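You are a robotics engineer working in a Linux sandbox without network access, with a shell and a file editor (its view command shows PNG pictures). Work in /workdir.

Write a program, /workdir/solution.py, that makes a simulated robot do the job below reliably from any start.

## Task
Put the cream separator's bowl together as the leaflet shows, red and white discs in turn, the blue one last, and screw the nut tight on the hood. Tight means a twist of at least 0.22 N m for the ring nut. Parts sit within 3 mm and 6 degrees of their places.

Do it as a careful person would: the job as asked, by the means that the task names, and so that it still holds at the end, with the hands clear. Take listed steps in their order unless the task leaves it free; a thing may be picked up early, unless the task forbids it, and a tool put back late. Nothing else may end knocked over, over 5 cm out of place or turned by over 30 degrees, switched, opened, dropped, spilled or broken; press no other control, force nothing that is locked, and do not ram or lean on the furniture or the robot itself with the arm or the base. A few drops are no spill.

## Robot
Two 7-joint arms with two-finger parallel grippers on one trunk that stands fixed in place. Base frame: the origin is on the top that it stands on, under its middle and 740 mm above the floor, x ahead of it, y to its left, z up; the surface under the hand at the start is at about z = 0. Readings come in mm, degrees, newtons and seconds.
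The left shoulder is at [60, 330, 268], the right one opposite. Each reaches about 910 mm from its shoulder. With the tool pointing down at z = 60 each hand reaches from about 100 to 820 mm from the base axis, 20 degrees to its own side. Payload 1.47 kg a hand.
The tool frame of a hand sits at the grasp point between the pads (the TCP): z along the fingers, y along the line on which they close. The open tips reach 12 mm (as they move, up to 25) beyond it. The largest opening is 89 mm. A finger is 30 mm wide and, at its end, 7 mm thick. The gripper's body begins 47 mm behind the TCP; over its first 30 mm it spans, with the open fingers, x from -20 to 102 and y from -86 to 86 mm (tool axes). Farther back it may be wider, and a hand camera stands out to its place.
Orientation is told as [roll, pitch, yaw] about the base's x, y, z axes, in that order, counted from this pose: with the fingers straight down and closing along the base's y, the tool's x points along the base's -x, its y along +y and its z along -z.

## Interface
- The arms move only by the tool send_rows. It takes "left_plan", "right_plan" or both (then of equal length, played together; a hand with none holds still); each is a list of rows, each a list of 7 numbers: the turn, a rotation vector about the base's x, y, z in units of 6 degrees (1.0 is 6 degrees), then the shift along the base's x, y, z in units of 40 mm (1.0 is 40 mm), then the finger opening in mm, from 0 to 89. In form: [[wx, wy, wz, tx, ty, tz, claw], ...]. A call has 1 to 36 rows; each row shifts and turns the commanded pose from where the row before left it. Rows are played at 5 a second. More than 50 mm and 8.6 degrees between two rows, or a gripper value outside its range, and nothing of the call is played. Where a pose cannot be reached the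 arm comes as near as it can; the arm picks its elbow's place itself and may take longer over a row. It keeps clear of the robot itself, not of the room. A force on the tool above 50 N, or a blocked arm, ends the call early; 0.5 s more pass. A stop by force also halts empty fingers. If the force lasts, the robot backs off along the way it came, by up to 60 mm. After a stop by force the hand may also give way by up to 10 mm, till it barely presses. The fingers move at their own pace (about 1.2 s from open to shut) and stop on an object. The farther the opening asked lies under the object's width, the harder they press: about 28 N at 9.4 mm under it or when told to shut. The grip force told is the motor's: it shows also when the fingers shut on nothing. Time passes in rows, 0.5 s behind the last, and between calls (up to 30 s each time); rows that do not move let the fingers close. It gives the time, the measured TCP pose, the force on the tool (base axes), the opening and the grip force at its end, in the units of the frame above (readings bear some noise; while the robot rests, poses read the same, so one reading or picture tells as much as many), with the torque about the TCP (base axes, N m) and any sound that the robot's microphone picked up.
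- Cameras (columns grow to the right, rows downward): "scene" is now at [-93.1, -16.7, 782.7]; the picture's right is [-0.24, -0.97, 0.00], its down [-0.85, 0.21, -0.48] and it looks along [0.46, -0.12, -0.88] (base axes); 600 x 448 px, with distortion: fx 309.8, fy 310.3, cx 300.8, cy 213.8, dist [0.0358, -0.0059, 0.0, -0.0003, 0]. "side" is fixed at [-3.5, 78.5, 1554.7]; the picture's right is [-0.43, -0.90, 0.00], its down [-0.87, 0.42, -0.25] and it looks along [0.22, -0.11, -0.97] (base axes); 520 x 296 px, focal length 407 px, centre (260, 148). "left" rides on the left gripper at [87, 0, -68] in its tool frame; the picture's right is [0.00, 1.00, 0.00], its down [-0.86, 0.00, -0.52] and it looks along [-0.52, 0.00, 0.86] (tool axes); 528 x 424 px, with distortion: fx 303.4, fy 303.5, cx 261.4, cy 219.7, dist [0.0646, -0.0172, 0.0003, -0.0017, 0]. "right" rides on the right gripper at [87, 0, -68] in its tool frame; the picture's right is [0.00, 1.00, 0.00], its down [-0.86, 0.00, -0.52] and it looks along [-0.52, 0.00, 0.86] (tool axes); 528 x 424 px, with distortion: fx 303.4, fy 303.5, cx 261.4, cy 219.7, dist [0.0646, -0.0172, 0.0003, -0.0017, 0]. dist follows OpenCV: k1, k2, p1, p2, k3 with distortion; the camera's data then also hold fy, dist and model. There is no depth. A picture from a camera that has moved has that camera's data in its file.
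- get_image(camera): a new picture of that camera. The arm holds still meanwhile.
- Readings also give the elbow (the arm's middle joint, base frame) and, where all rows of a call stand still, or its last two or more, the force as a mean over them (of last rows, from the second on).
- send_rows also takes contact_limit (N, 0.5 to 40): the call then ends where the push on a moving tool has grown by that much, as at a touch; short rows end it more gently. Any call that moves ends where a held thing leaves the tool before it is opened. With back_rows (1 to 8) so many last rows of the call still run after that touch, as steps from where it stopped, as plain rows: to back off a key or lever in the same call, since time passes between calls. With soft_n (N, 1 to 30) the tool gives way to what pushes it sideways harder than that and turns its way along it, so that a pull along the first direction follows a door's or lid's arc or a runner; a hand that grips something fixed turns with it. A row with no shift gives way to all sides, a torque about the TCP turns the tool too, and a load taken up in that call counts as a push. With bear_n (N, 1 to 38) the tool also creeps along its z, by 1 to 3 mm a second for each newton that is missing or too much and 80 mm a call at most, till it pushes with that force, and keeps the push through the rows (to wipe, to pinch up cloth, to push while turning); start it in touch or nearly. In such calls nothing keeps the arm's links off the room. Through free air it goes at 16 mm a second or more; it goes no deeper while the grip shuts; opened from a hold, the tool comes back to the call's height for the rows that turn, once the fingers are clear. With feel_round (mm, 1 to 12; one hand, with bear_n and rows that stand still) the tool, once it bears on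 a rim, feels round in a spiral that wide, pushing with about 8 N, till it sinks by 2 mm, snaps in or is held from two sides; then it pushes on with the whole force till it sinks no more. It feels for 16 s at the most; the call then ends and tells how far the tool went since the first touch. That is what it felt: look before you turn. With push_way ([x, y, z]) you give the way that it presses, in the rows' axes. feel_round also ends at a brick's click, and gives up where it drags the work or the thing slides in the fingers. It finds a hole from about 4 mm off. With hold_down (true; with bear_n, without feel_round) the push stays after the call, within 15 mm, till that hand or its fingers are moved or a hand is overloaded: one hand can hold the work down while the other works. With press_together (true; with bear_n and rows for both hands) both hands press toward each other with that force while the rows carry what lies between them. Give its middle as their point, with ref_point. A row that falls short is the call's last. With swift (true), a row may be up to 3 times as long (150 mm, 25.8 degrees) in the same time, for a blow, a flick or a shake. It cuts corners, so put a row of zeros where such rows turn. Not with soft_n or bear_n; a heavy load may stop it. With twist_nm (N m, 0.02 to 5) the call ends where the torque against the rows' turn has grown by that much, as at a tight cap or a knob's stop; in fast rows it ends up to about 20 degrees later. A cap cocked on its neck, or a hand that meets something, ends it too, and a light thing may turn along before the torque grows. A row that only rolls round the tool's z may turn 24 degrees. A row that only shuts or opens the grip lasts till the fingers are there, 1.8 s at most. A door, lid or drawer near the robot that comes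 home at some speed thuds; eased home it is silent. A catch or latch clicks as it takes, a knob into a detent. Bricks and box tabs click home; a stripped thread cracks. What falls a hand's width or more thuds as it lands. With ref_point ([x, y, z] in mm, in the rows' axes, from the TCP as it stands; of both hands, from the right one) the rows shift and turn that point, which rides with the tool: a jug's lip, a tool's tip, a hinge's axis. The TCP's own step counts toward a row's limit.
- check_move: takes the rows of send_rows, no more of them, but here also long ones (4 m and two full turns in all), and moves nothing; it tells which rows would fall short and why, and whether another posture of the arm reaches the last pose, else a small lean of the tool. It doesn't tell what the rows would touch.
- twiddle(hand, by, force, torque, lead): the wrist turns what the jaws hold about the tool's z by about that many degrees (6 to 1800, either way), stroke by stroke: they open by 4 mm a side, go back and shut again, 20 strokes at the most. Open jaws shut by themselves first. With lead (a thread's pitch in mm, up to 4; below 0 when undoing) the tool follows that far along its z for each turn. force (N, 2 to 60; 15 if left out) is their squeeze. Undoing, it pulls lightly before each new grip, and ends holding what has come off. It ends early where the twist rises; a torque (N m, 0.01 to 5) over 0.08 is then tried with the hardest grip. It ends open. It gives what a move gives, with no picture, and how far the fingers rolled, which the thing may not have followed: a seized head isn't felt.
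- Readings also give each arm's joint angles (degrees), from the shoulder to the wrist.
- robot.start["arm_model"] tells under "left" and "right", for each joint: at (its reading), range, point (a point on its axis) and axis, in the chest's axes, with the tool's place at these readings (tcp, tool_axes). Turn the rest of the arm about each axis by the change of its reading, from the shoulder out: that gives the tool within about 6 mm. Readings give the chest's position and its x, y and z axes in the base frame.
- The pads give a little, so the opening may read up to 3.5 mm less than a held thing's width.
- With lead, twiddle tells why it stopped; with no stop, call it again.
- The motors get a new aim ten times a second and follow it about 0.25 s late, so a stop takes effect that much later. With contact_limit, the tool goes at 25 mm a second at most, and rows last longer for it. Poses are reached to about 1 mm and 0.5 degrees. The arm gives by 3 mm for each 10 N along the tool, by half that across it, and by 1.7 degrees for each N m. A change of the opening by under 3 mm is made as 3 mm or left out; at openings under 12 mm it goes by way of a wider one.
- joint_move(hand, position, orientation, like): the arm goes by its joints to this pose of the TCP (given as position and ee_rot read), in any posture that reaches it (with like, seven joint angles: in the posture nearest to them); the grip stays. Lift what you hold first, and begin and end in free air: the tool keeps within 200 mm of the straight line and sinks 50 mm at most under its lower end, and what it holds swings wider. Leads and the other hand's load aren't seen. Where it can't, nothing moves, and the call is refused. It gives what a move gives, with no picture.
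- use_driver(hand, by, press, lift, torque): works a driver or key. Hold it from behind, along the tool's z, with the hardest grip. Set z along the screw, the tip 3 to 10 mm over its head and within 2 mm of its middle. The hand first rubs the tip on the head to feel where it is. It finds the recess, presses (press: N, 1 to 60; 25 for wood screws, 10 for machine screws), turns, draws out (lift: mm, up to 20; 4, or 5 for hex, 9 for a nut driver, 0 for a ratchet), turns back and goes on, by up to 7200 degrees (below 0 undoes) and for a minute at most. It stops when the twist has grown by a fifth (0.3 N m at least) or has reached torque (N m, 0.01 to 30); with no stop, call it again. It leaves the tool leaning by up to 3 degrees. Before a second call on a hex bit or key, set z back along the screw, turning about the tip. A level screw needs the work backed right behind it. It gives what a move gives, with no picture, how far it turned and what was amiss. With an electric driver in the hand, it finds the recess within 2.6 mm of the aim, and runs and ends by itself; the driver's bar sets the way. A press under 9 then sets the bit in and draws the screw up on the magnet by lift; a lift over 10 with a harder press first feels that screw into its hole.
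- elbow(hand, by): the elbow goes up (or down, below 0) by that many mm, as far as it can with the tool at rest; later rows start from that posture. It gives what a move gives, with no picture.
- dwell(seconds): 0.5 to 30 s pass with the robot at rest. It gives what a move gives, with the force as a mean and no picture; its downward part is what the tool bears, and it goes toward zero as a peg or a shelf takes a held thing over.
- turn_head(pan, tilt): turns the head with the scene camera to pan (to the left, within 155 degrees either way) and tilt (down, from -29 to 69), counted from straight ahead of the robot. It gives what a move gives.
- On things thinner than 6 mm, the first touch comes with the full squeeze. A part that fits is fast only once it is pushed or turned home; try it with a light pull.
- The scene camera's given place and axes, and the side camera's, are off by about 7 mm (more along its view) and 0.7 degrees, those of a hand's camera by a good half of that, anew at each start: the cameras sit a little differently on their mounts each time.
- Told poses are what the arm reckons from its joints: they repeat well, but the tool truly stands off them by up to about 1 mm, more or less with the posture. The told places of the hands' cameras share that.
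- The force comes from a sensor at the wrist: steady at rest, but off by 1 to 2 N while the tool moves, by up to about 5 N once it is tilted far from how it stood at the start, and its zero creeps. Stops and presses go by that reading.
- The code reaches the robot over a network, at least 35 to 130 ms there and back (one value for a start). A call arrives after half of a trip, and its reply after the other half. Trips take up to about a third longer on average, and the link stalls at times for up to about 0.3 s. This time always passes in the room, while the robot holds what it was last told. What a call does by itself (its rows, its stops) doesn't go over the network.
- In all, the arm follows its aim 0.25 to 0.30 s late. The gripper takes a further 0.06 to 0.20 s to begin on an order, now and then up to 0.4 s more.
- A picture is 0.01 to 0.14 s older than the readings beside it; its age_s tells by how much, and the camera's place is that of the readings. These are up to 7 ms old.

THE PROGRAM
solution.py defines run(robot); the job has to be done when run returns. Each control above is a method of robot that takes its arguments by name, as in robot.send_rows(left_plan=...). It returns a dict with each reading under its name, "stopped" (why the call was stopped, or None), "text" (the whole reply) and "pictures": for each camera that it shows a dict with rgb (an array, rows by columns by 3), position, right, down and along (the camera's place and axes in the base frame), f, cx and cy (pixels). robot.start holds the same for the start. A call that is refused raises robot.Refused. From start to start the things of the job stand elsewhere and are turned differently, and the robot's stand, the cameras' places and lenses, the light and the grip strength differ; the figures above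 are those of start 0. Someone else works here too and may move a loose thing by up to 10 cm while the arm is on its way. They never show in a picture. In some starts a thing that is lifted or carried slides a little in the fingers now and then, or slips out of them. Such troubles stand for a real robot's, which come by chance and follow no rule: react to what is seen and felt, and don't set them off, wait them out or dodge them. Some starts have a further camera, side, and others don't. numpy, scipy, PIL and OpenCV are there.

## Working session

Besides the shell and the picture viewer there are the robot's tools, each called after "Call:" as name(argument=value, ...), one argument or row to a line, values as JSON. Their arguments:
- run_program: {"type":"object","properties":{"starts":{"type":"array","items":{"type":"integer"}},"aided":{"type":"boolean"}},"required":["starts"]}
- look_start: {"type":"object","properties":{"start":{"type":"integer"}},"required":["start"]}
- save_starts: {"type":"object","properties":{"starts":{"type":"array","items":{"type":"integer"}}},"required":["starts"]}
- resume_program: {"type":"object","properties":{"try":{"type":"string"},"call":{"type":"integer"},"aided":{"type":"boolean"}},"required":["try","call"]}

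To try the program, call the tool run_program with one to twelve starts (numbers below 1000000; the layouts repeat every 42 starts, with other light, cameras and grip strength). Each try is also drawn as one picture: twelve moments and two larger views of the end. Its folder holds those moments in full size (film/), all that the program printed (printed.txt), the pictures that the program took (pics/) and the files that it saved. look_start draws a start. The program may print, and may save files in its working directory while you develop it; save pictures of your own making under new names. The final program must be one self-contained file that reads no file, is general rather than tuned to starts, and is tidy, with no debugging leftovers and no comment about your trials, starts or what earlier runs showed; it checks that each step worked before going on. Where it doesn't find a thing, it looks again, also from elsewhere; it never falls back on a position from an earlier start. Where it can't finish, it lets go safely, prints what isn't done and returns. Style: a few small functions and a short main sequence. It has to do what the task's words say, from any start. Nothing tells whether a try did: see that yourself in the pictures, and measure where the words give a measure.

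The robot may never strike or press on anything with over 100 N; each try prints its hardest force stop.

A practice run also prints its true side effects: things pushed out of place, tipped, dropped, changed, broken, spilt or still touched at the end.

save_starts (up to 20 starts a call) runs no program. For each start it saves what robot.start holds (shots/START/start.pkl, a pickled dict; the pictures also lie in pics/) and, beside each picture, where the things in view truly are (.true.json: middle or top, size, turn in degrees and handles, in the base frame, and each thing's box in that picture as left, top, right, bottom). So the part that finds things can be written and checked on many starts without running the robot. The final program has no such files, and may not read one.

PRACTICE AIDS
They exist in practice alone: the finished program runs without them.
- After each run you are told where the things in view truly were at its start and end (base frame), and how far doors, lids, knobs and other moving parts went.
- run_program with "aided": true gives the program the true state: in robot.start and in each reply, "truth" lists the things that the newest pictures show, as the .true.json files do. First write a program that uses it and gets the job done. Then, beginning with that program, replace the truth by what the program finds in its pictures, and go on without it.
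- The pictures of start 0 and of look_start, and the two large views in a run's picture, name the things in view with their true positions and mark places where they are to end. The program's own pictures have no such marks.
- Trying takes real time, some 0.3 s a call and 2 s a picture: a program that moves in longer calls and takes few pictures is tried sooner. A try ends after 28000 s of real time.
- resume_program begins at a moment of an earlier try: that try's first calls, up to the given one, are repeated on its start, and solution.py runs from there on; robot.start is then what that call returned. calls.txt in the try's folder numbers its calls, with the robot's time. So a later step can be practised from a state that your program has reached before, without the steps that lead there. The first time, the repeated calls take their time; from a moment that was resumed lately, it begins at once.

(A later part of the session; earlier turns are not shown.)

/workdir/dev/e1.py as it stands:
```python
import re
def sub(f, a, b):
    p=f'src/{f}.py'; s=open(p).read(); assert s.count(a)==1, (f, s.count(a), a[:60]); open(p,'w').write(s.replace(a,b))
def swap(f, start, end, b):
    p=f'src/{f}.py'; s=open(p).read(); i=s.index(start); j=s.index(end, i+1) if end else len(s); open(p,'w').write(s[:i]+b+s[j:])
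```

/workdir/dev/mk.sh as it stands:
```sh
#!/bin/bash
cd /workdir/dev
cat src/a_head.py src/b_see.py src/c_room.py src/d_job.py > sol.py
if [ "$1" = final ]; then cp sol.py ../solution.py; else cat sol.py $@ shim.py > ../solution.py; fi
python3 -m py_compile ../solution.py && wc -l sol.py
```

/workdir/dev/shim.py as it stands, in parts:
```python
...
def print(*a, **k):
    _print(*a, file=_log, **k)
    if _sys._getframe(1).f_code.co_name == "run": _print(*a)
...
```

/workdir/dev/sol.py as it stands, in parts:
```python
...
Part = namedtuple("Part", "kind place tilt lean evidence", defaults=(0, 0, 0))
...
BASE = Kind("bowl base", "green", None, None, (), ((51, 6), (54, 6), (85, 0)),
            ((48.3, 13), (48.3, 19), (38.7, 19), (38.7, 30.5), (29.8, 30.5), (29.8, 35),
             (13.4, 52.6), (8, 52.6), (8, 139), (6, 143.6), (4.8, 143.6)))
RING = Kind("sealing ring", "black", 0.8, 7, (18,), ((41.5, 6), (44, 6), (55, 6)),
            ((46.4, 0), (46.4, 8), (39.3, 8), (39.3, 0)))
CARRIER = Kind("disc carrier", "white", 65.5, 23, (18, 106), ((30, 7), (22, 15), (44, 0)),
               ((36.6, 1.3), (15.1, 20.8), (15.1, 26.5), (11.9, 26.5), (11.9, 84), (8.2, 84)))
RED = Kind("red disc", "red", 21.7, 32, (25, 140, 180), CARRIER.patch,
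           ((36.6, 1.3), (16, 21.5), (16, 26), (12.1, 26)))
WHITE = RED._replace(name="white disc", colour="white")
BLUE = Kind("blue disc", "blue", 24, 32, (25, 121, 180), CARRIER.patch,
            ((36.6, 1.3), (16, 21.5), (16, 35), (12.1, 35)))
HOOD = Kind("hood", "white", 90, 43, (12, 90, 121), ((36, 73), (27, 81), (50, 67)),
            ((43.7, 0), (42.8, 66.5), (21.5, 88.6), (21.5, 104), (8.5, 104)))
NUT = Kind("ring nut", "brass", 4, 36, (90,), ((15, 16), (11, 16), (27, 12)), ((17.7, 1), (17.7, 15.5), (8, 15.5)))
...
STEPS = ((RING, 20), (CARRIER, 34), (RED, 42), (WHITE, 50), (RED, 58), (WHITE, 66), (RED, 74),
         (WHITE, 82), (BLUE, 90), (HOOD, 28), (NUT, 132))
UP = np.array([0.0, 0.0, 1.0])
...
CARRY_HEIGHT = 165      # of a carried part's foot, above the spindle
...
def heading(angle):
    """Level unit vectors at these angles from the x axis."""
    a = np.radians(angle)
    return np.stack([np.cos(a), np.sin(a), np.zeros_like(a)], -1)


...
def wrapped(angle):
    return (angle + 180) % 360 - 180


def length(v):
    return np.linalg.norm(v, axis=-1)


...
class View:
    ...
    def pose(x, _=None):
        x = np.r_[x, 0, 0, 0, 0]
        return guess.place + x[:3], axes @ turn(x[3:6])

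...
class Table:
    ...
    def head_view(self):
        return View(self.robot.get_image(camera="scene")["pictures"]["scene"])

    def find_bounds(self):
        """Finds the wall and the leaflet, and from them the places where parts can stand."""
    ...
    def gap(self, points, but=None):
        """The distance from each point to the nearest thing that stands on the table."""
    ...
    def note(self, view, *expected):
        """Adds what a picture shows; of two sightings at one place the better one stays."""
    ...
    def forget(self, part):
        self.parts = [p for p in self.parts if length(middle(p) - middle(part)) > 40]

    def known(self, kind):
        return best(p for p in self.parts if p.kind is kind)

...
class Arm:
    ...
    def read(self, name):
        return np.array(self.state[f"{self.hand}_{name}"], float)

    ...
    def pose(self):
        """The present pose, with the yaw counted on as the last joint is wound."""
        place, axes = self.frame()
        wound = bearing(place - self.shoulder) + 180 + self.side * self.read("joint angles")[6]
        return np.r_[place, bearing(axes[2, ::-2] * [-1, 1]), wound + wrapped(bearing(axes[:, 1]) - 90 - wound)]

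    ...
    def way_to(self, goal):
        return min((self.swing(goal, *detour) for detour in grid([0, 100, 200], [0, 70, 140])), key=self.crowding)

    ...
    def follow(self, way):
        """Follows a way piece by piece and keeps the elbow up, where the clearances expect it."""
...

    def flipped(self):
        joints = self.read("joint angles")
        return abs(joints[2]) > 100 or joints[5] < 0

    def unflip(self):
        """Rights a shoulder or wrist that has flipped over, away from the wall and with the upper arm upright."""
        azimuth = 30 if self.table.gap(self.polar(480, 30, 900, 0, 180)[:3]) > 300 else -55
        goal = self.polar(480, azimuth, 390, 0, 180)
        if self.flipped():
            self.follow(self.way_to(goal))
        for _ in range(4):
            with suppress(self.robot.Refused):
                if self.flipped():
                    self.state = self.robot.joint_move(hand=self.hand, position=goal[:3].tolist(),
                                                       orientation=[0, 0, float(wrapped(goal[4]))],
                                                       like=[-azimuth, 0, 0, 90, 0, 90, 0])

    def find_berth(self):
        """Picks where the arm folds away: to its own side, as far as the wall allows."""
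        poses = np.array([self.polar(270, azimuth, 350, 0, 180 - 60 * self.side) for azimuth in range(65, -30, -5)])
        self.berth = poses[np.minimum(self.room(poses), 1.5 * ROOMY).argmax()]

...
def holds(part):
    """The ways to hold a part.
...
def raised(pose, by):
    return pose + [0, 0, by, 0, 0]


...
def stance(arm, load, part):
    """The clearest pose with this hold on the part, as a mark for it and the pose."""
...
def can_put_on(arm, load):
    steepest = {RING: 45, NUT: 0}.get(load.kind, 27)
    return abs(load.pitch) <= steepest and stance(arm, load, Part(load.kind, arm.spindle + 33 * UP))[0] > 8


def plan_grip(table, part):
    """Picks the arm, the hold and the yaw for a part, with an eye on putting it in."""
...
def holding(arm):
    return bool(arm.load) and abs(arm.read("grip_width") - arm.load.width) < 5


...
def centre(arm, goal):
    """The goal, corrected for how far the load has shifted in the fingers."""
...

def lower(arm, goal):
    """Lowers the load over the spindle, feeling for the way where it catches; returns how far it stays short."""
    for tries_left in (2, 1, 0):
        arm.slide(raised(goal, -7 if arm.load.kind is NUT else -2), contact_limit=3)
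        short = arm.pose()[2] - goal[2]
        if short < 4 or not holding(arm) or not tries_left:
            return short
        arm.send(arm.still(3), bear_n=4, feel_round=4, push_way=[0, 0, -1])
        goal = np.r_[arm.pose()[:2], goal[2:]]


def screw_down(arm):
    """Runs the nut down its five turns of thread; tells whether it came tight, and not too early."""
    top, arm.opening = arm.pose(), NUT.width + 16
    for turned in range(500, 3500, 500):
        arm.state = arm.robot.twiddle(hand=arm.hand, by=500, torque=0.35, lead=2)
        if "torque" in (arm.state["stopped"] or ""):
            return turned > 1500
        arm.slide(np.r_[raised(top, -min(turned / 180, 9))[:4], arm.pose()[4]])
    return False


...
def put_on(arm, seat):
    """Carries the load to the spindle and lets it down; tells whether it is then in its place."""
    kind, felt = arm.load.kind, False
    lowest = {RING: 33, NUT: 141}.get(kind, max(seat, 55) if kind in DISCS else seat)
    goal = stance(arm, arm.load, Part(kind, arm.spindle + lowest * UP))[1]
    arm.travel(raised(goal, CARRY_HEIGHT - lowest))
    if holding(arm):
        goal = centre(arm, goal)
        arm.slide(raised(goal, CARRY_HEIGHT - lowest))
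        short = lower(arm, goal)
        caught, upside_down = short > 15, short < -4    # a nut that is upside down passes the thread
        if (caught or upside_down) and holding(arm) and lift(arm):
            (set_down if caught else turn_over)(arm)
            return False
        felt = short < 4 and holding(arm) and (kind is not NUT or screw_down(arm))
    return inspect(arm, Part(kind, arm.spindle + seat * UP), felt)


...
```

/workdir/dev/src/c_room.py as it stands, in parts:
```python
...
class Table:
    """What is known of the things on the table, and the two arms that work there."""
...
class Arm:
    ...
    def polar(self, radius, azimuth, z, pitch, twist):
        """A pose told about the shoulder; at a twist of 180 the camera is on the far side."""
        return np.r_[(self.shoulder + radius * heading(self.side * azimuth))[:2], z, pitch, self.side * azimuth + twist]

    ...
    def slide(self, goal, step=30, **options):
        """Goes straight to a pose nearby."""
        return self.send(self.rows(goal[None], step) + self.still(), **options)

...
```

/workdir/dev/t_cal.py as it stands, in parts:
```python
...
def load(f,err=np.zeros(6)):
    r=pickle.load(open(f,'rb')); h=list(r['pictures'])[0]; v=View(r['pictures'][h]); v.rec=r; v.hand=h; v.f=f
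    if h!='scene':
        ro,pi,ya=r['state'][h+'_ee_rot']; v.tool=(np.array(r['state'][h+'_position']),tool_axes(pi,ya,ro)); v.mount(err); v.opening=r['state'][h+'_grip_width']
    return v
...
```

```bash
cd /workdir/dev && W=420 ./lg 021_start16 . | sed -n '/^\[172\]/,/^\[186\]/p' | cut -c1-330; W=420 ./lg 021_start16 '^cal'; echo; W=420 ./lg 021_start15 . | sed -n '/^\[10[3-9]\]/p;/^\[110\]/p;/^\[13[5-9]\]/p' | sed -E 's/ F \[[^]]*\]//'| cut -c1-230; ./lg 021_start15 'unflip t' | wc -l;  ./lg 021_start11 'unflip' | sed -E 's/ F \[[^]]*\]//'; ./lg 021_start13 'unflip' | sed -E 's/ F \[[^]]*\]//'; echo;  W=420 ./lg 021_start9 . | sed -n '/^plan ring nut/,/^\[314\]/p' | sed -E 's/ F \[[^]]*\]//'| grep -v park| cut -c1-290
```

```text
[172] pick>grip>view p038 [('smooth disc', [396, -262, 13], 0, 0)]
last look white disc [395.8 -262.6 0.] ev 4.0
[173] pick>grip>slide t335 r [396.8 -262.8 46.4] [-0.3 0.2 -169.] F [-0.3 0.1 0.] w 49.5 J [-23 -3 35 155 4 27 -3] E [99 -314 563] 
[174] pick>grip>set_fingers t336 r [396.7 -262.8 46.3] [-0.3 0.2 -169.] F [0. 0. 0.3] w 31.5 J [-23 -3 35 155 4 27 -3] E [99 -314 563] 
[175] pick>lift>slide t337 r [396.3 -263. 54.1] [-0.3 0.2 -169.] F [-0.1 0. -0.5] w 31.5 J [-23 -4 35 155 6 29 -4] E [90 -310 563] 
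[176] pick>lift>slide t340 r [395.9 -262.5 212.] [0.2 0.1 -169.1] F [0.1 0.1 -0.5] w 31.5 J [-21 -28 29 142 14 63 -12] E [-20 -272 549] 
[177] put_on>travel>follow t342 r [331.3 -100.4 211.2] [0. -0.1 -139.6] F [-0.3 -0.1 -0.5] w 31.5 J [-5 -28 41 140 20 64 -17] E [-40 -287 545] 
[178] put_on>centre>view p039 [('smooth disc', [331, -100, 178], 0, 165), ('ribbed disc', [330, -101, 55], 0, 42)]
in hand [0.2 0.3 0.] 2.2575363979868173
[179] fit_part>put_on>slide t343 r [331.6 -100.8 211.2] [0. -0.1 -139.7] F [0. -0.1 -0.7] w 31.5 J [-5 -28 41 140 20 64 -17] E [-40 -287 545] 
[180] put_on>lower>slide t346 r [331.2 -99.9 142.5] [0.3 0.2 -139.7] F [-0.5 -0.1 -0.5] w 31.5 J [-7 -22 47 147 20 50 -16] E [-11 -282 553] STOP CONTACT
[181] fit_part>put_on>lower t365 r [330.9 -101.7 96.5] [-0.8 1.6 -138.4] F [-0.3 0.2 -0.4] w 31.5 J [-7 -14 49 152 19 38 -16] E [26 -286 560] the right tool went since the first touch: [0.1, -1.8, 0] | stops so far: 1, the hardest at 50 N | STOP the force on the tool passed its limit at 50 N (the readings are from after the stop
[182] put_on>lower>slide t366 r [330.8 -101.7 99.4] [0.1 -0.2 -139.7] F [0. 0. -0.3] w 31.5 J [-9 -14 50 150 17 40 -13] E [28 -284 560] stops so far: 1, the hardest at 50 N
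[183] let_go>release>set_fingers t367 r [330.9 -101.7 99.5] [0.1 -0.2 -139.7] F [0.1 0. -0.2] w 47.7 J [-9 -14 50 150 17 40 -13] E [28 -284 560] stops so far: 1, the hardest at 50 N
[184] inspect>let_go>slide t369 r [330.4 -101. 220.1] [0.1 -0.2 -139.8] F [-0.2 0.1 -0.2] w 47.7 J [-4 -28 39 139 19 65 -17] E [-42 -290 545] stops so far: 1, the hardest at 50 N
[185] inspect>let_go>set_fingers t370 r [330.6 -101.3 219.8] [-0.2 0.1 -139.8] F [0.1 -0.1 -0.3] w 88.8 J [-4 -29 39 139 20 65 -17] E [-43 -291 545] stops so far: 1, the hardest at 50 N
[186] inspect>let_go>view p040 [('smooth disc', [331, -101, 63], 0, 50), ('ribbed disc', [330, -100, 55], 0, 42)]
cal [5.8 1.3 -2.5 -0. -0.3 0. 330.5 -100.8] 0.9236043095004897
cal [0.5 1.6 -3.7 -0.3 0. 0. 330.4 -100.3] 0.9423546653639472

[103] inspect>let_go>view p023 [('sealing ring', [330, -200, 24], 0, 20)]
[104] park>unflip>follow t189 l [341.3 -110.6 305.5] [-0.2 22.5 140.6] w 88.8 J [-47 19 114 118 -34 54 43] E [146 351 552] 
[105] park>unflip>follow t191 l [335.4 -63.4 389.7] [-0.2 0. 125.] w 88.8 J [-22 18 91 88 -18 93 14] E [163 314 547] 
[106] travel>park>follow t193 l [363.2 167.1 380.8] [0.4 0.1 138.5] w 88.8 J [-75 47 134 113 -32 101 21] E [144 504 495] 
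[107] travel>park>follow t194 l [363.3 166.2 380.9] [0.3 0. 138.4] w 88.8 J [-130 26 164 116 -7 90 -6] E [18 404 553] 
[108] travel>park>follow t197 l [312.6 392.1 366.9] [0. -0.1 159.7] w 88.8 J [-140 52 151 128 -23 100 -3] E [-78 482 484] 
[109] travel>park>follow t199 l [173.8 574.2 350.2] [-0.1 0. -175.3] w 88.8 J [-156 73 142 126 -40 116 -5] E [-172 467 395] 
[110] travel>park>follow t200 l [174. 574.3 350.1] [-0.1 -0.1 -175.4] w 88.8 J [-175 60 144 128 -32 104 -19] E [-170 381 451] left hand out of reach, approached as far as the arm can: row 1
[135] travel>unflip>follow t277 l [312.6 390.6 367.1] [0.1 -0.1 158.9] w 88.8 J [-175 43 169 129 -8 93 -25] E [-99 355 518] 
[136] travel>unflip>follow t279 l [363.1 166.7 381.2] [-0.2 -0.1 138.5] w 88.8 J [-117 28 155 115 -12 91 -1] E [36 426 549] 
[137] travel>unflip>follow t281 l [335.7 -63.3 389.9] [0.2 0.1 124.7] w 88.8 J [-98 -2 152 88 1 90 -1] E [92 278 559] 
[138] pick>travel>unflip t285 l [335.8 -63.3 389.9] [0.1 -0.1 125.] w 88.8 J [-122 -2 176 88 0 90 0] E [96 279 559] 
[139] pick>travel>unflip t289 l [335.2 -63. 390.] [0.2 -0.1 125.] w 88.8 J [-120 -2 175 88 0 90 0] E [95 279 559] 
9
[286] park>unflip>follow t518 l [334.4 -62.5 390.1] [0.2 -0.2 124.9] w 88.4 J [-75 -3 128 88 2 90 -2] E [88 274 559] 
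[287] travel>park>unflip t522 l [335.2 -62.7 389.7] [0.2 0. 125.] w 88.4 J [46 2 9 88 0 90 0] E [96 280 559] 
[192] travel>unflip>follow t344 r [399.9 -120.3 270.5] [-0.2 0.2 -148.4] w 88.8 J [-86 28 127 125 -22 74 20] E [110 -434 543] 
[193] travel>unflip>follow t346 r [448.4 -341.9 335.4] [0.4 0.2 178.3] w 88.8 J [-108 37 127 116 -29 89 27] E [53 -487 521] 
[194] travel>unflip>follow t348 r [449.1 -340.8 335.] [0.5 0.2 178.5] w 88.8 J [-151 20 154 117 -9 81 8] E [24 -376 560] 
[195] travel>unflip>follow t350 r [475.2 -570.7 390.1] [0. -0.2 149.7] w 88.8 J [-153 -4 120 88 3 90 -2] E [122 -349 559] 
[196] pick>travel>unflip t353 r [475.8 -570.3 390.2] [0. -0.1 150.1] w 88.8 J [-37 2 8 88 0 90 0] E [113 -362 559] 

plan ring nut [226. -252.7 0.] ev 3.9 [(4, 'left', 0, 256), (-14, 'right', 15, 65), (-16, 'right', -15, 165)]
[305] pick>travel>follow t552 l [357. 384.2 291.2] [-0.2 0. -147.4] w 88.7 J [-11 -35 0 138 0 77 22] E [-63 306 538] 
[306] pick>travel>follow t554 l [411.3 163.1 253.3] [0.1 0.1 -128.7] w 88.7 J [-4 -19 27 130 9 67 69] E [13 303 561] 
[307] pick>travel>follow t556 l [358.3 -61.9 222.8] [0. -0.3 -115.] w 88.7 J [6 7 48 112 -5 63 122] E [124 284 555] 
[308] pick>travel>follow t558 l [232.8 -246.2 200.5] [-0.1 0.1 -104.8] w 88.7 J [41 34 43 84 -24 71 162] E [182 174 491] left hand out of reach, approached as far as the arm can: row 6 (row 6: the arm would meet the other arm; short by 10.0 mm and 0.0 degrees)
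[309] pick>look_closely>view p068 [('ring nut', [227, -253, 8], 0, 0)]
seen ring nut [227. -251.8 0.] ev 3.1
[310] pick>grip>slide t560 l [233. -246. 199.1] [-0.1 0. -104.4] w 53.9 J [41 34 43 85 -23 71 163] E [182 175 491] left hand out of reach, approached as far as the arm can: row 1 (row 1: the arm would meet the other arm; short by 23.0 mm and 0.0 degrees)
[311] pick>grip>view p069 [('ring nut', [227, -253, 8], 0, 0)]
last look ring nut [227.1 -252.2 0.] ev 2.8
[312] pick>grip>slide t567 l [227. -252. 28.6] [-0.1 0. -104.4] w 53.9 J [45 47 36 92 -33 52 169] E [210 135 436] 
[313] pick>grip>set_fingers t569 l [226.7 -251.7 28.8] [0.1 0. -104.3] w 35.7 J [45 47 36 92 -33 52 170] E [209 135 437] 
[314] pick>lift>slide t570 l [226.7 -252. 36.4] [0.1 0. -104.3] w 35.7 J [45 46 36 92 -33 52 169] E [208 137 440] 
```

```bash
cd /workdir/dev && for r in ../runs/0{18,19,21}_*; do r=$(basename $r); W=420 ./lg $r . | grep -B3 -A1 'put_on>lower t' | grep -E 'lower|in hand' | sed -E 's/ J \[[^]]*\] E \[[^]]*\]//; s/the (left|right) tool went since the first touch/went/; s/fit_part>put_on>lower/FEEL/; s/put_on>lower>//' | sed "s/^/${r:0:3}_${r:9} /" | cut -c1-150; done
```

```text
018_1 in hand [-1.5 -1. 0.] 2.0329373390734236
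018_1 [308] slide t571 r [328.7 -101.1 148.2] [0.2 0.1 -139.5] F [-0.1 -0.2 -2.] w 43.2 STOP CONTACT
018_1 [309] FEEL t589 r [329. -100.7 143.1] [0.1 0. -140.5] F [-2. 0.8 3.7] w 42.3 went: [-0.7, 0, -0.2]
018_1 [310] slide t590 r [328.7 -100.8 143.2] [0.2 0. -140.3] F [-0.2 -0.1 -2.] w 42.3 STOP CONTACT
018_14 in hand [-0.2 -0.1 0.] 2.7526101694751546
018_14 [158] slide t284 r [373.8 -190.6 109.5] [0. 0.2 -156.3] F [0.3 0.7 -0.6] w 30.4 STOP CONTACT
018_14 [159] FEEL t290 r [374.8 -189.6 104.7] [0.2 0. -156.4] F [-0.1 0.2 0.6] w 30.4 went: [0.8, 0.8, 0] | STOP it sank and bears again, or is held f
018_14 [160] slide t291 r [374.8 -189.6 104.7] [0.1 0. -156.4] F [-0.5 0.3 0.4] w 30.4 STOP CONTACT
018_5 in hand [-0.2 -0.1 0.] 4.302267796955615
018_5 [106] slide t188 r [330.8 -98.8 211.6] [0.3 0.2 -139.2] F [0. -0.1 -0.6] w 23.2 STOP CONTACT
018_5 [107] FEEL t200 r [330.2 -99.4 131.9] [0.3 0.2 -139.2] F [0.4 -0.1 -0.7] w 23.2 
018_5 [108] slide t201 r [330.3 -99.6 123.3] [-0.1 -0.1 -139.7] F [-0.1 0. 0.3] w 23.2 STOP CONTACT
018_5 in hand [-0. -0.4 0.] 0.8670162465128166
018_5 [267] slide t487 r [330.5 -98.3 154.1] [0.2 0.1 -139.6] F [0.2 -0.3 -1.5] w 43.6 STOP CONTACT
018_5 [268] FEEL t495 r [330.8 -99.9 142.4] [-0.3 -0.5 -140.4] F [-0.1 0.5 -1.7] w 43.6 went: [0, -1.2, 0.1] | STOP it sank and bears again, or is hel
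018_5 [269] slide t496 r [331.1 -99.8 142.5] [-0.1 -0.3 -140.1] F [-0.5 0.2 -1.7] w 43.6 STOP CONTACT
019_14 in hand [-0.1 0. 0.] 4.043855630655219
019_14 [110] slide t208 r [374.6 -190.4 152.3] [0. -0.1 -156.5] F [0.7 0.2 -0.9] w 23.6 STOP CONTACT
019_14 [111] FEEL t215 r [375.1 -191. 124.] [0. 0. -156.5] F [0.5 1.1 0.4] w 23.6 went: [-0.1, -0.8, 0] | STOP it sank and bears again, or is held fro
019_14 [112] slide t216 r [375.2 -191. 124.] [-0.1 0. -156.] F [-0.1 0.4 0.4] w 23.6 STOP CONTACT
019_14 in hand [-0.9 1.4 0.] -2.6166666666666667
019_14 [235] slide t442 l [375.7 -190.4 214.9] [0.1 -26.8 -159.] F [-0.7 0.4 0.8] w 30.4 STOP CONTACT
019_14 [236] FEEL t450 l [372.6 -190.2 189.3] [0. -27.2 -158.9] F [-0.2 0.3 1.7] w 30.4 went: [-3.2, 0.1, -25.6] | STOP it sank and bears again, or is
019_14 [237] slide t451 l [372.4 -190.5 188.9] [0. -27.3 -158.9] F [-0.2 0.1 1.] w 30.4 STOP CONTACT
019_14 [238] FEEL t460 l [372.6 -191.6 144.5] [0.1 -27.7 -159.] F [-0.5 -0.1 1.7] w 30.4 went: [0.3, -0.7, -17.2] | STOP it sank and bears again, or i
019_14 [239] slide t461 l [372.6 -191.6 144.5] [0.1 -27.8 -159.] F [-0.8 0. 1.6] w 30.4 STOP CONTACT
021_11 in hand [-0.2 -0.6 0.] 4.611166570712573
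021_11 [118] slide t208 r [280.3 -149.7 152.1] [0.1 0. -140.5] F [0.4 0.4 -1.] w 22.6 STOP CONTACT
021_11 [119] FEEL t229 r [280.3 -149.2 124.1] [0. 0.2 -141.1] F [4.9 -2.8 1.8] w 22.6 went: [-0.2, 0.1, -0.1]
021_11 [120] slide t230 r [280.3 -149.2 124.1] [0. 0.2 -141.] F [-0.1 -0.2 0.1] w 22.6 STOP CONTACT
021_15 in hand [-0.8 0. 0.] 4.064914440891064
021_15 [123] slide t226 r [329.3 -199. 209.3] [-0.2 0.5 -154.] F [0.1 -0.3 -0.6] w 22.4 STOP CONTACT
021_15 [124] FEEL t239 r [330.3 -199.1 150.3] [-0.1 0.2 -154.1] F [3.6 -1.7 0.9] w 22.4 
021_15 [125] slide t240 r [330.2 -199. 143.8] [-0.1 0.1 -154.1] F [0.5 -0.5 -0.5] w 22.4 STOP CONTACT
021_15 [126] FEEL t263 r [330.9 -199.7 124.6] [-0.5 0.3 -154.5] F [-3.9 6.1 3.6] w 22.4 went: [0.6, -1, -0.1]
021_15 [127] slide t264 r [330.7 -199.7 124.6] [-0.4 0.2 -154.3] F [-0.6 0.2 0.9] w 22.4 STOP CONTACT
021_16 in hand [-0.3 -0. 0.] 3.8946639962019964
021_16 [115] slide t210 r [330.5 -100.4 210.9] [0.2 -0.2 -139.8] F [0.1 -0.5 -1.] w 22.5 STOP CONTACT
021_16 [116] FEEL t222 r [330.1 -100.9 149.6] [0.1 -0.3 -139.8] F [-3.2 -1.2 0.2] w 22.5 
021_16 [117] slide t224 r [330. -100.6 148.3] [0.1 -0.2 -139.8] F [-1.8 -2.2 0.1] w 22.5 STOP CONTACT
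021_16 [118] FEEL t237 r [329.8 -101.3 123.] [0.2 0.2 -139.8] F [-0.1 -0.3 0.3] w 22.5 went: [-0.8, -0.8, 0] | STOP it sank and bears again, or is hel
021_16 [119] slide t238 r [330. -101.1 123.] [0.2 0.2 -139.8] F [-0.4 -0.4 2.2] w 22.5 
021_16 in hand [0.2 0.3 0.] 2.2575363979868173
021_16 [180] slide t346 r [331.2 -99.9 142.5] [0.3 0.2 -139.7] F [-0.5 -0.1 -0.5] w 31.5 STOP CONTACT
021_16 [181] FEEL t365 r [330.9 -101.7 96.5] [-0.8 1.6 -138.4] F [-0.3 0.2 -0.4] w 31.5 went: [0.1, -1.8, 0] | stops so far: 1, the hardest at 50 N | 
021_16 [182] slide t366 r [330.8 -101.7 99.4] [0.1 -0.2 -139.7] F [0. 0. -0.3] w 31.5 stops so far: 1, the hardest at 50 N
021_17 in hand [-0.2 -0.1 0.] 4.13927466728675
021_17 [114] slide t211 l [329. -100.7 131.8] [0.1 -0.1 121.7] F [0.1 0.7 -0.6] w 22.2 STOP CONTACT
021_17 [115] FEEL t219 l [328.6 -100.6 123.5] [0. 0.2 121.7] F [0.4 0.3 0.1] w 22.2 went: [-0.5, 0.6, -0.1] | STOP it sank and bears again, or is held
021_17 [116] slide t220 l [328.8 -100.9 123.5] [0. 0.2 121.7] F [0.2 0. 0.] w 22.2 STOP CONTACT
```

```bash
cd /workdir/dev && ./lg 021_start15 'unflip' | sed -E 's/ F \[[^]]*\]//' | tail -15 | cut -c1-170;  for r in 019_start12 019_start14 016_start0 016_start7; do ./lg $r . | grep -B1 -E '(unflip|park) t' | sed -E 's/ F \[[^]]*\]//' | cut -c1-170; done
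```

```text
[134] travel>unflip>follow t276 l [313.1 390.4 367.6] [0.1 -0.1 158.8] w 88.8 J [-136 54 150 127 -24 101 -2] E [-72 494 478] 
[135] travel>unflip>follow t277 l [312.6 390.6 367.1] [0.1 -0.1 158.9] w 88.8 J [-175 43 169 129 -8 93 -25] E [-99 355 518] 
[136] travel>unflip>follow t279 l [363.1 166.7 381.2] [-0.2 -0.1 138.5] w 88.8 J [-117 28 155 115 -12 91 -1] E [36 426 549] 
[137] travel>unflip>follow t281 l [335.7 -63.3 389.9] [0.2 0.1 124.7] w 88.8 J [-98 -2 152 88 1 90 -1] E [92 278 559] 
[138] pick>travel>unflip t285 l [335.8 -63.3 389.9] [0.1 -0.1 125.] w 88.8 J [-122 -2 176 88 0 90 0] E [96 279 559] 
[139] pick>travel>unflip t289 l [335.2 -63. 390.] [0.2 -0.1 125.] w 88.8 J [-120 -2 175 88 0 90 0] E [95 279 559] 
[140] pick>travel>unflip t294 l [335. -62.8 389.7] [0.1 0.3 124.9] w 88.8 J [-119 -1 174 89 0 90 0] E [94 281 560] 
[141] pick>travel>unflip t298 l [335.7 -63.4 389.8] [0. -0.1 125.] w 88.8 J [-117 -2 172 88 0 90 0] E [95 278 559] 
[150] travel>unflip>follow t316 l [334.8 -63.1 390.2] [0.1 0.4 125.] w 31.7 J [-87 -2 141 89 1 90 -1] E [90 279 560] 
[151] put_on>travel>unflip t319 l [335.1 -62.8 389.9] [-0.2 0.1 124.8] w 31.7 J [-122 -2 176 88 0 90 0] E [95 280 559] 
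[152] put_on>travel>unflip t324 l [335.1 -63.2 389.9] [-0.2 0.1 125.1] w 31.7 J [-120 -2 175 88 0 90 0] E [94 279 559] 
[153] put_on>travel>unflip t328 l [335.1 -63. 390.] [0.1 0.1 125.1] w 31.7 J [-118 -2 173 88 0 90 0] E [94 280 559] 
[154] put_on>travel>unflip t332 l [335.3 -62.8 390.1] [0.1 0.2 125.1] w 31.7 J [-117 -2 172 88 0 90 0] E [94 280 559] 
[163] park>unflip>follow t348 l [335.6 -63.3 389.7] [-0.1 -0.1 125.] w 88.8 J [-85 -2 139 88 1 90 -1] E [90 275 559] 
[164] travel>park>unflip t352 l [335.6 -63.2 390.1] [0. -0.1 125.2] w 88.8 J [51 2 4 88 0 90 0] E [96 280 559] 
[90] park>unflip>follow t162 l [335.5 -62.7 390.5] [0. 0.1 125.1] w 88.3 J [-85 -2 139 88 2 90 -1] E [90 276 559] 
[91] travel>park>unflip t166 l [335.5 -62.9 389.8] [0. 0. 125.2] w 88.3 J [-122 -2 176 88 0 90 0] E [95 279 559] 
[92] travel>park>unflip t170 l [335.6 -63.1 390.] [-0.1 0.1 125.2] w 88.3 J [-120 -2 175 88 0 90 0] E [94 280 559] 
[93] travel>park>unflip t174 l [335.5 -63.2 389.5] [0.2 0. 125.1] w 88.3 J [-119 -2 173 88 0 90 0] E [95 279 559] 
[94] travel>park>unflip t179 l [335.5 -62.9 389.1] [-0.1 -0.2 125.1] w 88.3 J [-117 -2 172 88 0 90 0] E [95 278 559] 
--
[137] travel>unflip>follow t257 l [335.1 -63.4 389.7] [-0.1 0.3 124.9] w 88.3 J [-94 -2 148 89 1 90 -1] E [91 279 560] 
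[138] pick>travel>unflip t261 l [335.3 -63.6 389.8] [0. -0.1 124.9] w 88.3 J [-122 -2 176 88 0 90 0] E [95 279 559] 
[139] pick>travel>unflip t265 l [335. -63.3 390.] [0.2 -0.2 125.] w 88.7 J [-120 -2 175 88 0 90 0] E [95 279 559] 
[140] pick>travel>unflip t270 l [335.4 -63.3 389.5] [0.2 -0.2 125.1] w 88.3 J [-119 -2 173 88 0 90 0] E [95 278 559] 
[141] pick>travel>unflip t274 l [335.4 -63.9 389.7] [0.2 0. 125.1] w 88.3 J [-117 -2 172 88 0 90 0] E [95 279 559] 
--
[150] travel>unflip>follow t292 l [335.1 -63.5 389.5] [-0.3 -0.1 125.1] w 30.8 J [-88 -2 142 88 1 90 -1] E [90 276 559] 
[151] put_on>travel>unflip t296 l [335.1 -63.2 390.] [0.1 0.3 125.] w 30.8 J [-122 -2 176 89 0 90 0] E [94 280 560] 
[152] put_on>travel>unflip t300 l [335.3 -63.2 389.8] [-0.2 0.1 125.1] w 30.8 J [-120 -2 175 88 0 90 0] E [94 280 559] 
[153] put_on>travel>unflip t304 l [335.7 -63.1 390.] [0.1 0.1 125.1] w 30.8 J [-118 -2 173 88 0 90 0] E [94 280 559] 
[154] put_on>travel>unflip t309 l [335.6 -63.7 389.4] [0.3 0. 125.2] w 30.8 J [-117 -2 172 88 1 90 0] E [95 279 559] 
--
[163] travel>unflip>follow t325 l [334.7 -63.4 390.4] [0.1 0.3 125.1] w 88.7 J [-84 -2 138 89 1 90 -1] E [90 278 560] 
[164] pick>travel>unflip t328 l [335.7 -62.8 389.8] [-0.1 -0.1 125.] w 88.7 J [-122 -2 176 88 0 90 0] E [95 279 559] 
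[165] pick>travel>unflip t333 l [335.8 -63.7 389.4] [0.1 -0.4 125.] w 88.7 J [-120 -2 175 88 0 90 0] E [96 277 559] 
[166] pick>travel>unflip t337 l [334.9 -63.6 389.8] [0.2 -0.2 125.] w 88.7 J [-118 -2 173 88 0 90 0] E [95 278 559] 
[167] pick>travel>unflip t341 l [335.4 -63.8 389.5] [0.1 -0.2 125.] w 88.7 J [-117 -2 172 88 0 90 0] E [95 278 559] 
--
[179] travel>unflip>follow t364 l [335.2 -62.8 390.] [-0.2 0. 125.1] w 31.9 J [-78 -2 131 88 2 90 -1] E [88 275 559] 
[180] put_on>travel>unflip t367 l [335.2 -62.9 389.7] [0.1 0. 125.1] w 31.9 J [51 2 4 88 0 90 0] E [95 280 559] 
--
[538] travel>unflip>follow t1194 r [475.8 -569.7 390.2] [-0.1 -0.1 149.6] w 88.7 J [88 -4 -115 88 -4 90 3] E [106 -375 559] 
[539] survey>travel>unflip t1197 r [475.5 -570.1 390.3] [0.1 -0.1 150.3] w 88.7 J [-26 2 -4 88 0 90 0] E [114 -361 559] 
[90] park>unflip>follow t158 l [335. -63.1 390.6] [-0.2 0.2 125.] w 88.7 J [-79 -2 133 88 1 90 -1] E [89 277 559] 
[91] travel>park>unflip t162 l [335.1 -63.1 391.1] [0.1 0. 124.9] w 88.7 J [-120 -2 175 88 0 90 0] E [95 279 559] 
[92] travel>park>unflip t167 l [335.4 -62.8 390.] [-0.2 0. 125.] w 88.7 J [-118 -2 173 88 0 90 0] E [94 280 559] 
[93] travel>park>unflip t171 l [335.4 -63.4 389.9] [-0.1 0. 125.1] w 88.7 J [-117 -2 172 88 0 90 0] E [95 279 559] 
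[94] travel>park>unflip t175 l [335.5 -62.8 390.1] [0. 0.1 125.1] w 88.7 J [-116 -2 170 88 0 90 0] E [94 279 559] 
--
[211] travel>unflip>follow t386 l [334.9 -63.5 389.5] [0.1 -0.2 124.9] w 88.7 J [-98 -2 152 88 1 90 -1] E [92 276 559] 
[212] pick>travel>unflip t391 l [335. -63. 389.8] [0.2 0.2 124.9] w 88.7 J [-122 -2 176 89 0 90 0] E [94 280 560] 
[213] pick>travel>unflip t395 l [335.2 -63.5 390.3] [-0.1 0.2 124.9] w 88.7 J [-120 -2 175 88 0 90 0] E [94 280 559] 
[214] pick>travel>unflip t399 l [335.6 -63.7 390.2] [-0.1 0.1 125.] w 88.7 J [-119 -2 174 88 0 90 0] E [95 279 559] 
[215] pick>travel>unflip t403 l [335.7 -63.6 390.4] [0.3 0.1 125.1] w 88.7 J [-117 -2 172 88 0 90 0] E [95 279 559] 
--
[229] travel>unflip>follow t433 l [335.7 -63.1 389.6] [-0.1 -0.2 124.7] w 30.4 J [-72 -3 125 88 3 90 -2] E [87 272 559] 
[230] put_on>travel>unflip t436 l [335.4 -63.2 389.9] [0.1 0. 124.8] w 30.4 J [51 2 4 88 0 90 0] E [96 280 559] 
[356] glance>park>follow t770 r [175.1 -574.4 349.5] [-0.2 0. 174.7] w 88.7 J [-94 -12 24 109 -175 -83 114] E [82 -318 565] 
[357] survey>glance>park t776 r [174.1 -574.5 350.1] [0.2 0.1 175.] w 88.7 J [-47 -42 -12 131 -8 90 -50] E [-55 -223 521] 
--
[469] travel>park>follow t1000 l [212.9 566.8 345.1] [-0.2 0.2 -167.9] w 88.7 J [-136 44 123 112 144 -95 -175] E [-40 488 500] left hand out of reach, approached as far a
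[470] travel>park t1005 l [173.8 574.3 349.9] [-0.1 0. -174.8] w 88.7 J [-47 -42 -11 131 -8 90 -51] E [-53 222 521] 
```

```bash
cd /workdir/dev && cat > x_flip.py <<'E'


def run(robot):
    table = Table(robot); arm = table.arms[0]
    def jm(R, az, like):
        goal = arm.polar(R, az, 390, 0, 180)
        try:
            arm.state = robot.joint_move(hand='left', position=goal[:3].tolist(), orientation=[0, 0, float(wrapped(goal[4]))], like=like)
        except robot.Refused as e: print('REFUSED', e)
    for R, j2, j4, j6 in ((400, -14, 104, 90), (330, -27, 116, 92), (560, 17, 70, 90), (440, -6, 96, 90)):
        for start in (-98, -85):
            print('TEST', R)
            jm(480, -55, [start, -2, 54 - start, 88, 0, 90, 0])
            arm.slide(arm.polar(R, -55, 390, 0, 180))
            jm(R, -55, [55, j2, 0, j4, 0, j6, 0])
E
./mk.sh x_flip.py
```

```text
988 sol.py
```

Call:
resume_program(
  try="021_start15",
  call=137,
)

```text
start 15: the program ran to its end; ended at 350 s after 24 calls; force stops 0; side effects: none; picture: runs/022_start15/film.png
truly, at the start (base frame, mm): sealing ring middle [175.0, -277.0, 4.0], turned -178.0 degrees; disc carrier middle [438.0, -210.0, 42.0], turned 132.0 degrees; ribbed disc middle [310.0, 23.0, 13.0], turned -149.0 degrees; smooth disc middle [219.0, -479.0, 13.0], turned 84.0 degrees; ribbed disc middle [411.0, -410.0, 13.0], turned -100.0 degrees; smooth disc middle [447.0, 75.0, 13.0], turned 38.0 degrees; ribbed disc middle [451.0, -79.0, 13.0], turned 159.0 degrees; smooth disc middle [512.0, -606.0, 13.0], turned 162.0 degrees; cream disc middle [202.0, -77.0, 18.0], turned 175.0 degrees; bowl hood middle [351.0, -522.0, 52.0], turned -7.0 degrees; ring nut middle [422.0, -316.0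, 8.0], turned 68.0 degrees
truly, at the end (base frame, mm): sealing ring middle [330.0, -200.0, 24.0], turned -100.0 degrees; disc carrier middle [330.0, -201.0, 76.0], turned 134.0 degrees; ribbed disc middle [310.0, 23.0, 13.0], turned -149.0 degrees; smooth disc middle [219.0, -479.0, 13.0], turned 84.0 degrees; ribbed disc middle [411.0, -410.0, 13.0], turned -100.0 degrees; smooth disc middle [447.0, 75.0, 13.0], turned 38.0 degrees; ribbed disc middle [451.0, -79.0, 13.0], turned 159.0 degrees; smooth disc middle [512.0, -606.0, 13.0], turned 162.0 degrees; cream disc middle [202.0, -77.0, 18.0], turned 175.0 degrees; bowl hood middle [351.0, -522.0, 52.0], turned -7.0 degrees; ring nut middle [422.0, -316.0, 8.0], turned 68.0 degrees
TEST 400
TEST 400
TEST 330
TEST 330
TEST 560
TEST 560
TEST 440
TEST 440
```

```bash
cd /workdir/dev && W=500 ./lg $(ls ../runs | tail -1) . | sed -E 's/ F \[[^]]*\]//; s/_run_module_as_main>_run_code>//' | cut -c1-200
```

```text
TEST 400
[1] _run_code>jm t282 l [335.6 -63.3 390.] [0.2 0.1 124.7] w 88.8 J [-98 -2 152 88 1 90 -1] E [92 278 559] 
[2] slide t284 l [288.6 2.7 389.5] [-0.3 -0.1 125.2] w 88.8 J [-93 16 154 105 -7 90 7] E [81 366 563] 
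[3] _run_code>jm t288 l [289.4 2.2 390.3] [0. 0. 124.9] w 88.8 J [55 -14 0 105 0 89 0] E [49 346 565] 
TEST 400
[4] _run_code>jm t291 l [335.2 -63.1 389.9] [0. -0.2 125.1] w 88.8 J [-79 -3 132 88 2 90 -1] E [89 274 559] 
[5] slide t292 l [289.2 1.9 389.8] [0. 0.1 125.1] w 88.8 J [-76 19 141 105 -12 90 11] E [105 378 558] 
[6] _run_code>jm t296 l [289.5 2.2 389.4] [0.1 0. 124.7] w 88.8 J [55 -14 0 105 0 89 0] E [48 346 565] 
TEST 330
[7] _run_code>jm t300 l [335.5 -63.8 389.9] [0.1 0. 125.1] w 88.8 J [-90 -2 144 88 1 90 -1] E [91 276 559] 
[8] slide t302 l [248.7 60.7 390.4] [0. 0.1 125.1] w 88.8 J [-90 31 156 116 -12 93 13] E [81 440 544] 
[9] _run_code>jm t306 l [249.2 59.8 389.7] [-0.2 0.1 124.8] w 88.8 J [55 -27 0 116 0 91 0] E [9 401 553] 
TEST 330
[10] _run_code>jm t309 l [335.2 -63.4 390.] [-0.1 0.1 125.2] w 88.8 J [-75 -3 128 88 2 90 -1] E [88 274 559] 
[11] slide t311 l [249.5 59.8 389.8] [0.2 0. 124.7] w 88.8 J [-80 34 149 115 -16 94 18] E [109 448 537] 
[12] _run_code>jm t315 l [248.6 59.5 390.5] [-0.2 0. 124.9] w 88.8 J [55 -27 0 116 0 91 0] E [9 401 553] 
TEST 560
[13] _run_code>jm t319 l [335.2 -63.1 390.4] [-0.1 0.1 124.8] w 88.8 J [-84 -2 138 88 1 90 -1] E [90 277 559] 
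[14] slide t321 l [381.1 -128.6 389.4] [0.1 -0.3 125.2] w 88.8 J [-96 -26 135 63 18 98 -10] E [113 174 516] 
[15] _run_code>jm t324 l [381.3 -128.9 389.2] [-0.1 0. 125.3] w 88.8 J [55 20 0 64 0 96 0] E [147 206 524] 
TEST 560
[16] _run_code>jm t328 l [335.3 -63.3 389.8] [0.2 0. 124.8] w 88.8 J [-77 -3 130 88 2 90 -2] E [88 275 559] 
[17] slide t329 l [380.9 -128.8 390.] [-0.1 -0.1 125.4] w 88.8 J [-94 -26 132 63 19 98 -10] E [110 172 515] 
[18] _run_code>jm t333 l [381.7 -128.5 390.1] [0.1 -0.3 125.2] w 88.8 J [54 21 1 63 0 96 0] E [149 205 523] 
TEST 440
[19] _run_code>jm t337 l [335.3 -63.2 389.5] [0. 0.1 125.] w 88.8 J [-88 -2 142 88 1 90 -1] E [91 277 559] 
[20] slide t338 l [311.8 -30.3 390.2] [0. 0.2 125.] w 88.8 J [-85 8 144 97 -5 89 4] E [91 327 564] 
[21] _run_code>jm t342 l [312.5 -30.4 389.5] [-0.1 -0.1 125.1] w 88.8 J [55 -6 0 97 0 89 0] E [72 313 565] 
TEST 440
[22] _run_code>jm t345 l [335.3 -63.2 390.4] [-0.1 0. 125.1] w 88.8 J [-76 -3 130 88 2 90 -1] E [88 275 559] 
[23] slide t346 l [312.4 -30.5 389.3] [-0.2 0.1 125.1] w 88.8 J [-73 10 133 97 -7 89 6] E [101 332 563] 
[24] _run_code>jm t350 l [312.1 -29.9 390.5] [-0.2 0.1 125.2] w 88.8 J [52 -6 2 97 0 89 0] E [70 313 565] 
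```

```bash
cd /workdir/dev && python3 - <<'E'
from e1 import *
swap('c_room','    def flipped(','    def find_berth','''    def flipped(self):
        joints = self.read("joint angles")
        return abs(joints[2]) > 85 or joints[5] < 0

    def unflip(self):
        """Rights a shoulder or wrist that has flipped over, away from the wall."""
        azimuth = 30 if self.table.gap(self.polar(400, 30, 900, 0, 180)[:3]) > 330 else -55
        goal = self.polar(400, azimuth, 390, 0, 180)
        for _ in range(4):
            with suppress(self.robot.Refused):
                if self.flipped():
                    self.follow(self.way_to(goal))
                    self.state = self.robot.joint_move(hand=self.hand, position=goal[:3].tolist(),
                                                       orientation=[0, 0, float(wrapped(goal[4]))],
                                                       like=[-azimuth, -14, 0, 104, 0, 90, 0])

''')
swap('d_job','def lower(','def screw_down','''def lower(arm, goal):
    """Lowers the load over the spindle; where it catches, tries again in a spiral. Returns how far it stays short."""
    tries = 0
    while tries < 18 and holding(arm) and arm.pose()[2] > goal[2] + 4:
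        aim, height = goal + np.r_[0.85 * np.sqrt(tries) * heading(137.5 * tries), 0, 0], arm.pose()[2]
        arm.slide(raised(aim, height + 1 - goal[2]), contact_limit=6)
        arm.slide(raised(aim, -7 if arm.load.kind is NUT else -2), contact_limit=4)
        goal, tries = (aim, 0) if arm.pose()[2] < height - 2 else (goal, tries + 1)
    return arm.pose()[2] - goal[2]


''')
sub('d_job','''        goal = centre(arm, goal)
        arm.slide(raised(goal, CARRY_HEIGHT - lowest))
        short = lower(arm, goal)
''','''        short = lower(arm, centre(arm, goal))
''')
E
./mk.sh; ls ../shots | tr '\n' ' '; ls ../shots/3 ../shots/3/pics
cat > t_plan.py <<'E'
import pickle,json,glob,sys,numpy as np,io,contextlib
from multiprocessing import Pool
import sol as S
from sol import *
S.show=lambda p:''
np.set_printoptions(precision=0,suppress=True,linewidth=200)
NAME={'sealing ring':RING,'disc carrier':CARRIER,'ribbed disc':RED,'smooth disc':WHITE,'cream disc':BLUE,'bowl hood':HOOD,'ring nut':NUT}
class Fake:
    def __init__(s,n): s.start=pickle.load(open(f'../shots/{n}/start.pkl','rb'))
    def get_image(s,camera): return s.start
    def turn_head(s,**k): pass
def setup(n):
    t=Table(Fake(n)); t.find_bounds(); t.note(t.head_view()); b=t.known(BASE)
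    tr={}
    for f in glob.glob(f'../shots/{n}/pics/*.true.json'):
        j=json.load(open(f)); j=j if isinstance(j,list) else j.get('things',j)
        for o in j:
            if o['name'] in NAME: tr[tuple(o['centre'])]=o
    t.parts=[Part(NAME[o['name']],np.r_[o['centre'][:2],0.],evidence=3) for o in tr.values()]
    if not b: return None
    t.built=[b]
    for a in t.arms: a.spindle=b.place
    return t
def one(n):
    try: t=setup(n)
    except Stuck as e: return f'{n} stuck {e}'
    if not t: return f'{n} no base'
    out=[]
    for kind,seat in STEPS:
        p=t.known(kind)
        if p:
            with contextlib.redirect_stdout(io.StringIO()): arm,load,yaw=plan_grip(t,p)
            if not arm: out.append(f'{kind.name} {p.place} NONE {max(stance(a,l,p)[0] for a in t.arms for l in holds(p)):.0f}')
            else:
                m=stance(arm,load,p)[0]
                if m<12 or not can_put_on(arm,load): out.append(f'{kind.name} {p.place} {arm.hand[0]}{load.pitch:.0f} m{m:.0f}'+' via'*(not can_put_on(arm,load)))
            t.forget(p)
        t.built.append(Part(kind,t.arms[0].spindle+seat*UP))
    return f'{n} {t.built[0].place[:2]} wall {np.array(t.wall)}: '+'; '.join(out)
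if __name__=='__main__':
    with Pool() as P:
        for r in P.map(one,range(30)): print(r)
E
time python3 t_plan.py
```

```text
985 sol.py
0 1 10 11 12 13 14 15 16 17 18 19 2 20 21 22 23 24 25 26 27 28 29 3 4 5 6 7 8 9 ../shots/3:
pics
start.pkl

../shots/3/pics:
000_left.json
000_left.png
000_left.true.json
000_right.json
000_right.png
000_right.true.json
000_scene.json
000_scene.png
000_scene.true.json
000_side.json
000_side.png
000_side.true.json
0 [ 322. -197.] wall [ -2. 770.]: 
1 [ 336. -100.] wall [  0. 794.]: ring nut [  99. -178.    0.] r-27 m31 via
2 [289. -46.] wall [  0. 746.]: 
3 [284.  59.] wall [  0. 730.]: ring nut [ 158. -217.    0.] r-27 m31 via
4 [ 381. -194.] wall [ 44. 602.]: 
5 [332. -88.] wall [  0. 778.]: 
6 [326.  99.] wall [  0. 782.]: 
7 [ 325. -218.] wall [  0. 777.]: 
8 [ 331. -202.] wall [  0. 786.]: 
9 [ 339. -210.] wall [  0. 798.]: ring nut [ 227. -253.    0.] l0 m11
10 [332.  -2.] wall [ -2. 790.]: 
11 [ 272. -143.] wall [  0. 718.]: ring nut [ 185. -433.    0.] r-27 m31 via
12 [ 369. -198.] wall [ 46. 554.]: 
13 [342. 104.] wall [  0. 794.]: 
14 [ 382. -181.] wall [ 45. 598.]: 
15 [ 318. -189.] wall [ -2. 766.]: sealing ring [ 175. -277.    0.] r45 m7
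16 [332. -92.] wall [  0. 782.]: 
17 [ 344. -100.] wall [  0. 798.]: ring nut [310.  -3.   0.] r-27 m29 via
18 [317. 105.] wall [  0. 762.]: 
19 [ 285. -141.] wall [ -2. 750.]: 
20 [ 346. -200.] wall [ -2. 798.]: 
21 [328.  87.] wall [  0. 774.]: ring nut [330.  -9.   0.] l-27 m27 via
22 [ 333. -186.] wall [  0. 782.]: ring nut [ 251. -396.    0.] r-15 m31 via
23 [ 363. -204.] wall [ 44. 561.]: 
24 [271. -47.] wall [  0. 718.]: 
25 [337.  85.] wall [  2. 790.]: 
26 [ 329. -200.] wall [  0. 770.]: 
27 [ 312. -139.] wall [  0. 742.]: 
28 [332. -92.] wall [  0. 782.]: 
29 [318.  13.] wall [ -2. 758.]: 
real	1m22.930s
user	2m25.570s
sys	0m10.055s
```

```bash
cd /workdir/dev && cat > t_map.py <<'E'
from t_plan import *
t=setup(int(sys.argv[1])); t.parts=[]
def row(a):
    k,x=a; kind=[RING,RED,NUT][k]
    t.built=t.built[:1]+[[],[Part(CARRIER,t.built[0].place+34*UP)],[Part(HOOD,t.built[0].place+28*UP)]][k]
    s=''
    for y in range(450,-701,-40):
        p=Part(kind,np.array([x,y,0.]))
        if t.gap(p.place)<kind.profile[0][0]: s+='#'; continue
        m=-99
        for a in sorted(t.arms,key=lambda a:length(a.shoulder-p.place)):
            for l in holds(p):
                if m<10: m=max(m,stance(a,l,p)[0])
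        s+='.' if m>=10 else ',' if m>0 else 'o' if m>-10 else 'X'
    return s
with Pool() as P:
    xs=range(600,-41,-40); r=P.map(row,[(k,x) for x in xs for k in range(3)])
for i,x in enumerate(xs): print(f'{x:4d}','  '.join(r[3*i:3*i+3]))
E
time python3 t_map.py 9
```

```text
 600 ...........#############.....  ...........############......  ...........############......
 560 ...........#############.....  ...........############......  ...........############......
 520 ...........############......  ................#######......  ....................,,.......
 480 .............................  .............................  .............................
 440 .............................  .............................  .............................
 400 ...............####..........  ...............####..........  ................##...........
 360 ...............####..........  ...............####..........  ...............####..........
 320 ...............####..........  ...............####..........  ...............####..........
 280 ...............####..........  ...............####..........  ................##,..........
 240 .............................  .............................  .............................
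 200 ..................,..........  .............................  .............................
 160 .,###..............##,,......  ...#...............##........  ..,,,..............,,........
 120 ,#####............####,,.....  .#####............####.......  .,###,............o##o.......
  80 ,#####....###....######,.....  .#####.....##....######......  .#####.....,.....,####,......
  40 ,#####,..#####...######,.....  .#####...,####,..######......  .#####,..,###o,..,####,......
   0 ,#####,..#####..,,####,,.....  .#####...#####,...####.......  .,###,..,o####,...o##o.......
 -40 ,,###,,..#####...,,##,,......  ...#......####.....##........  ..,,,.....###,.....,,........
real	0m17.514s
user	0m30.028s
sys	0m0.456s
```

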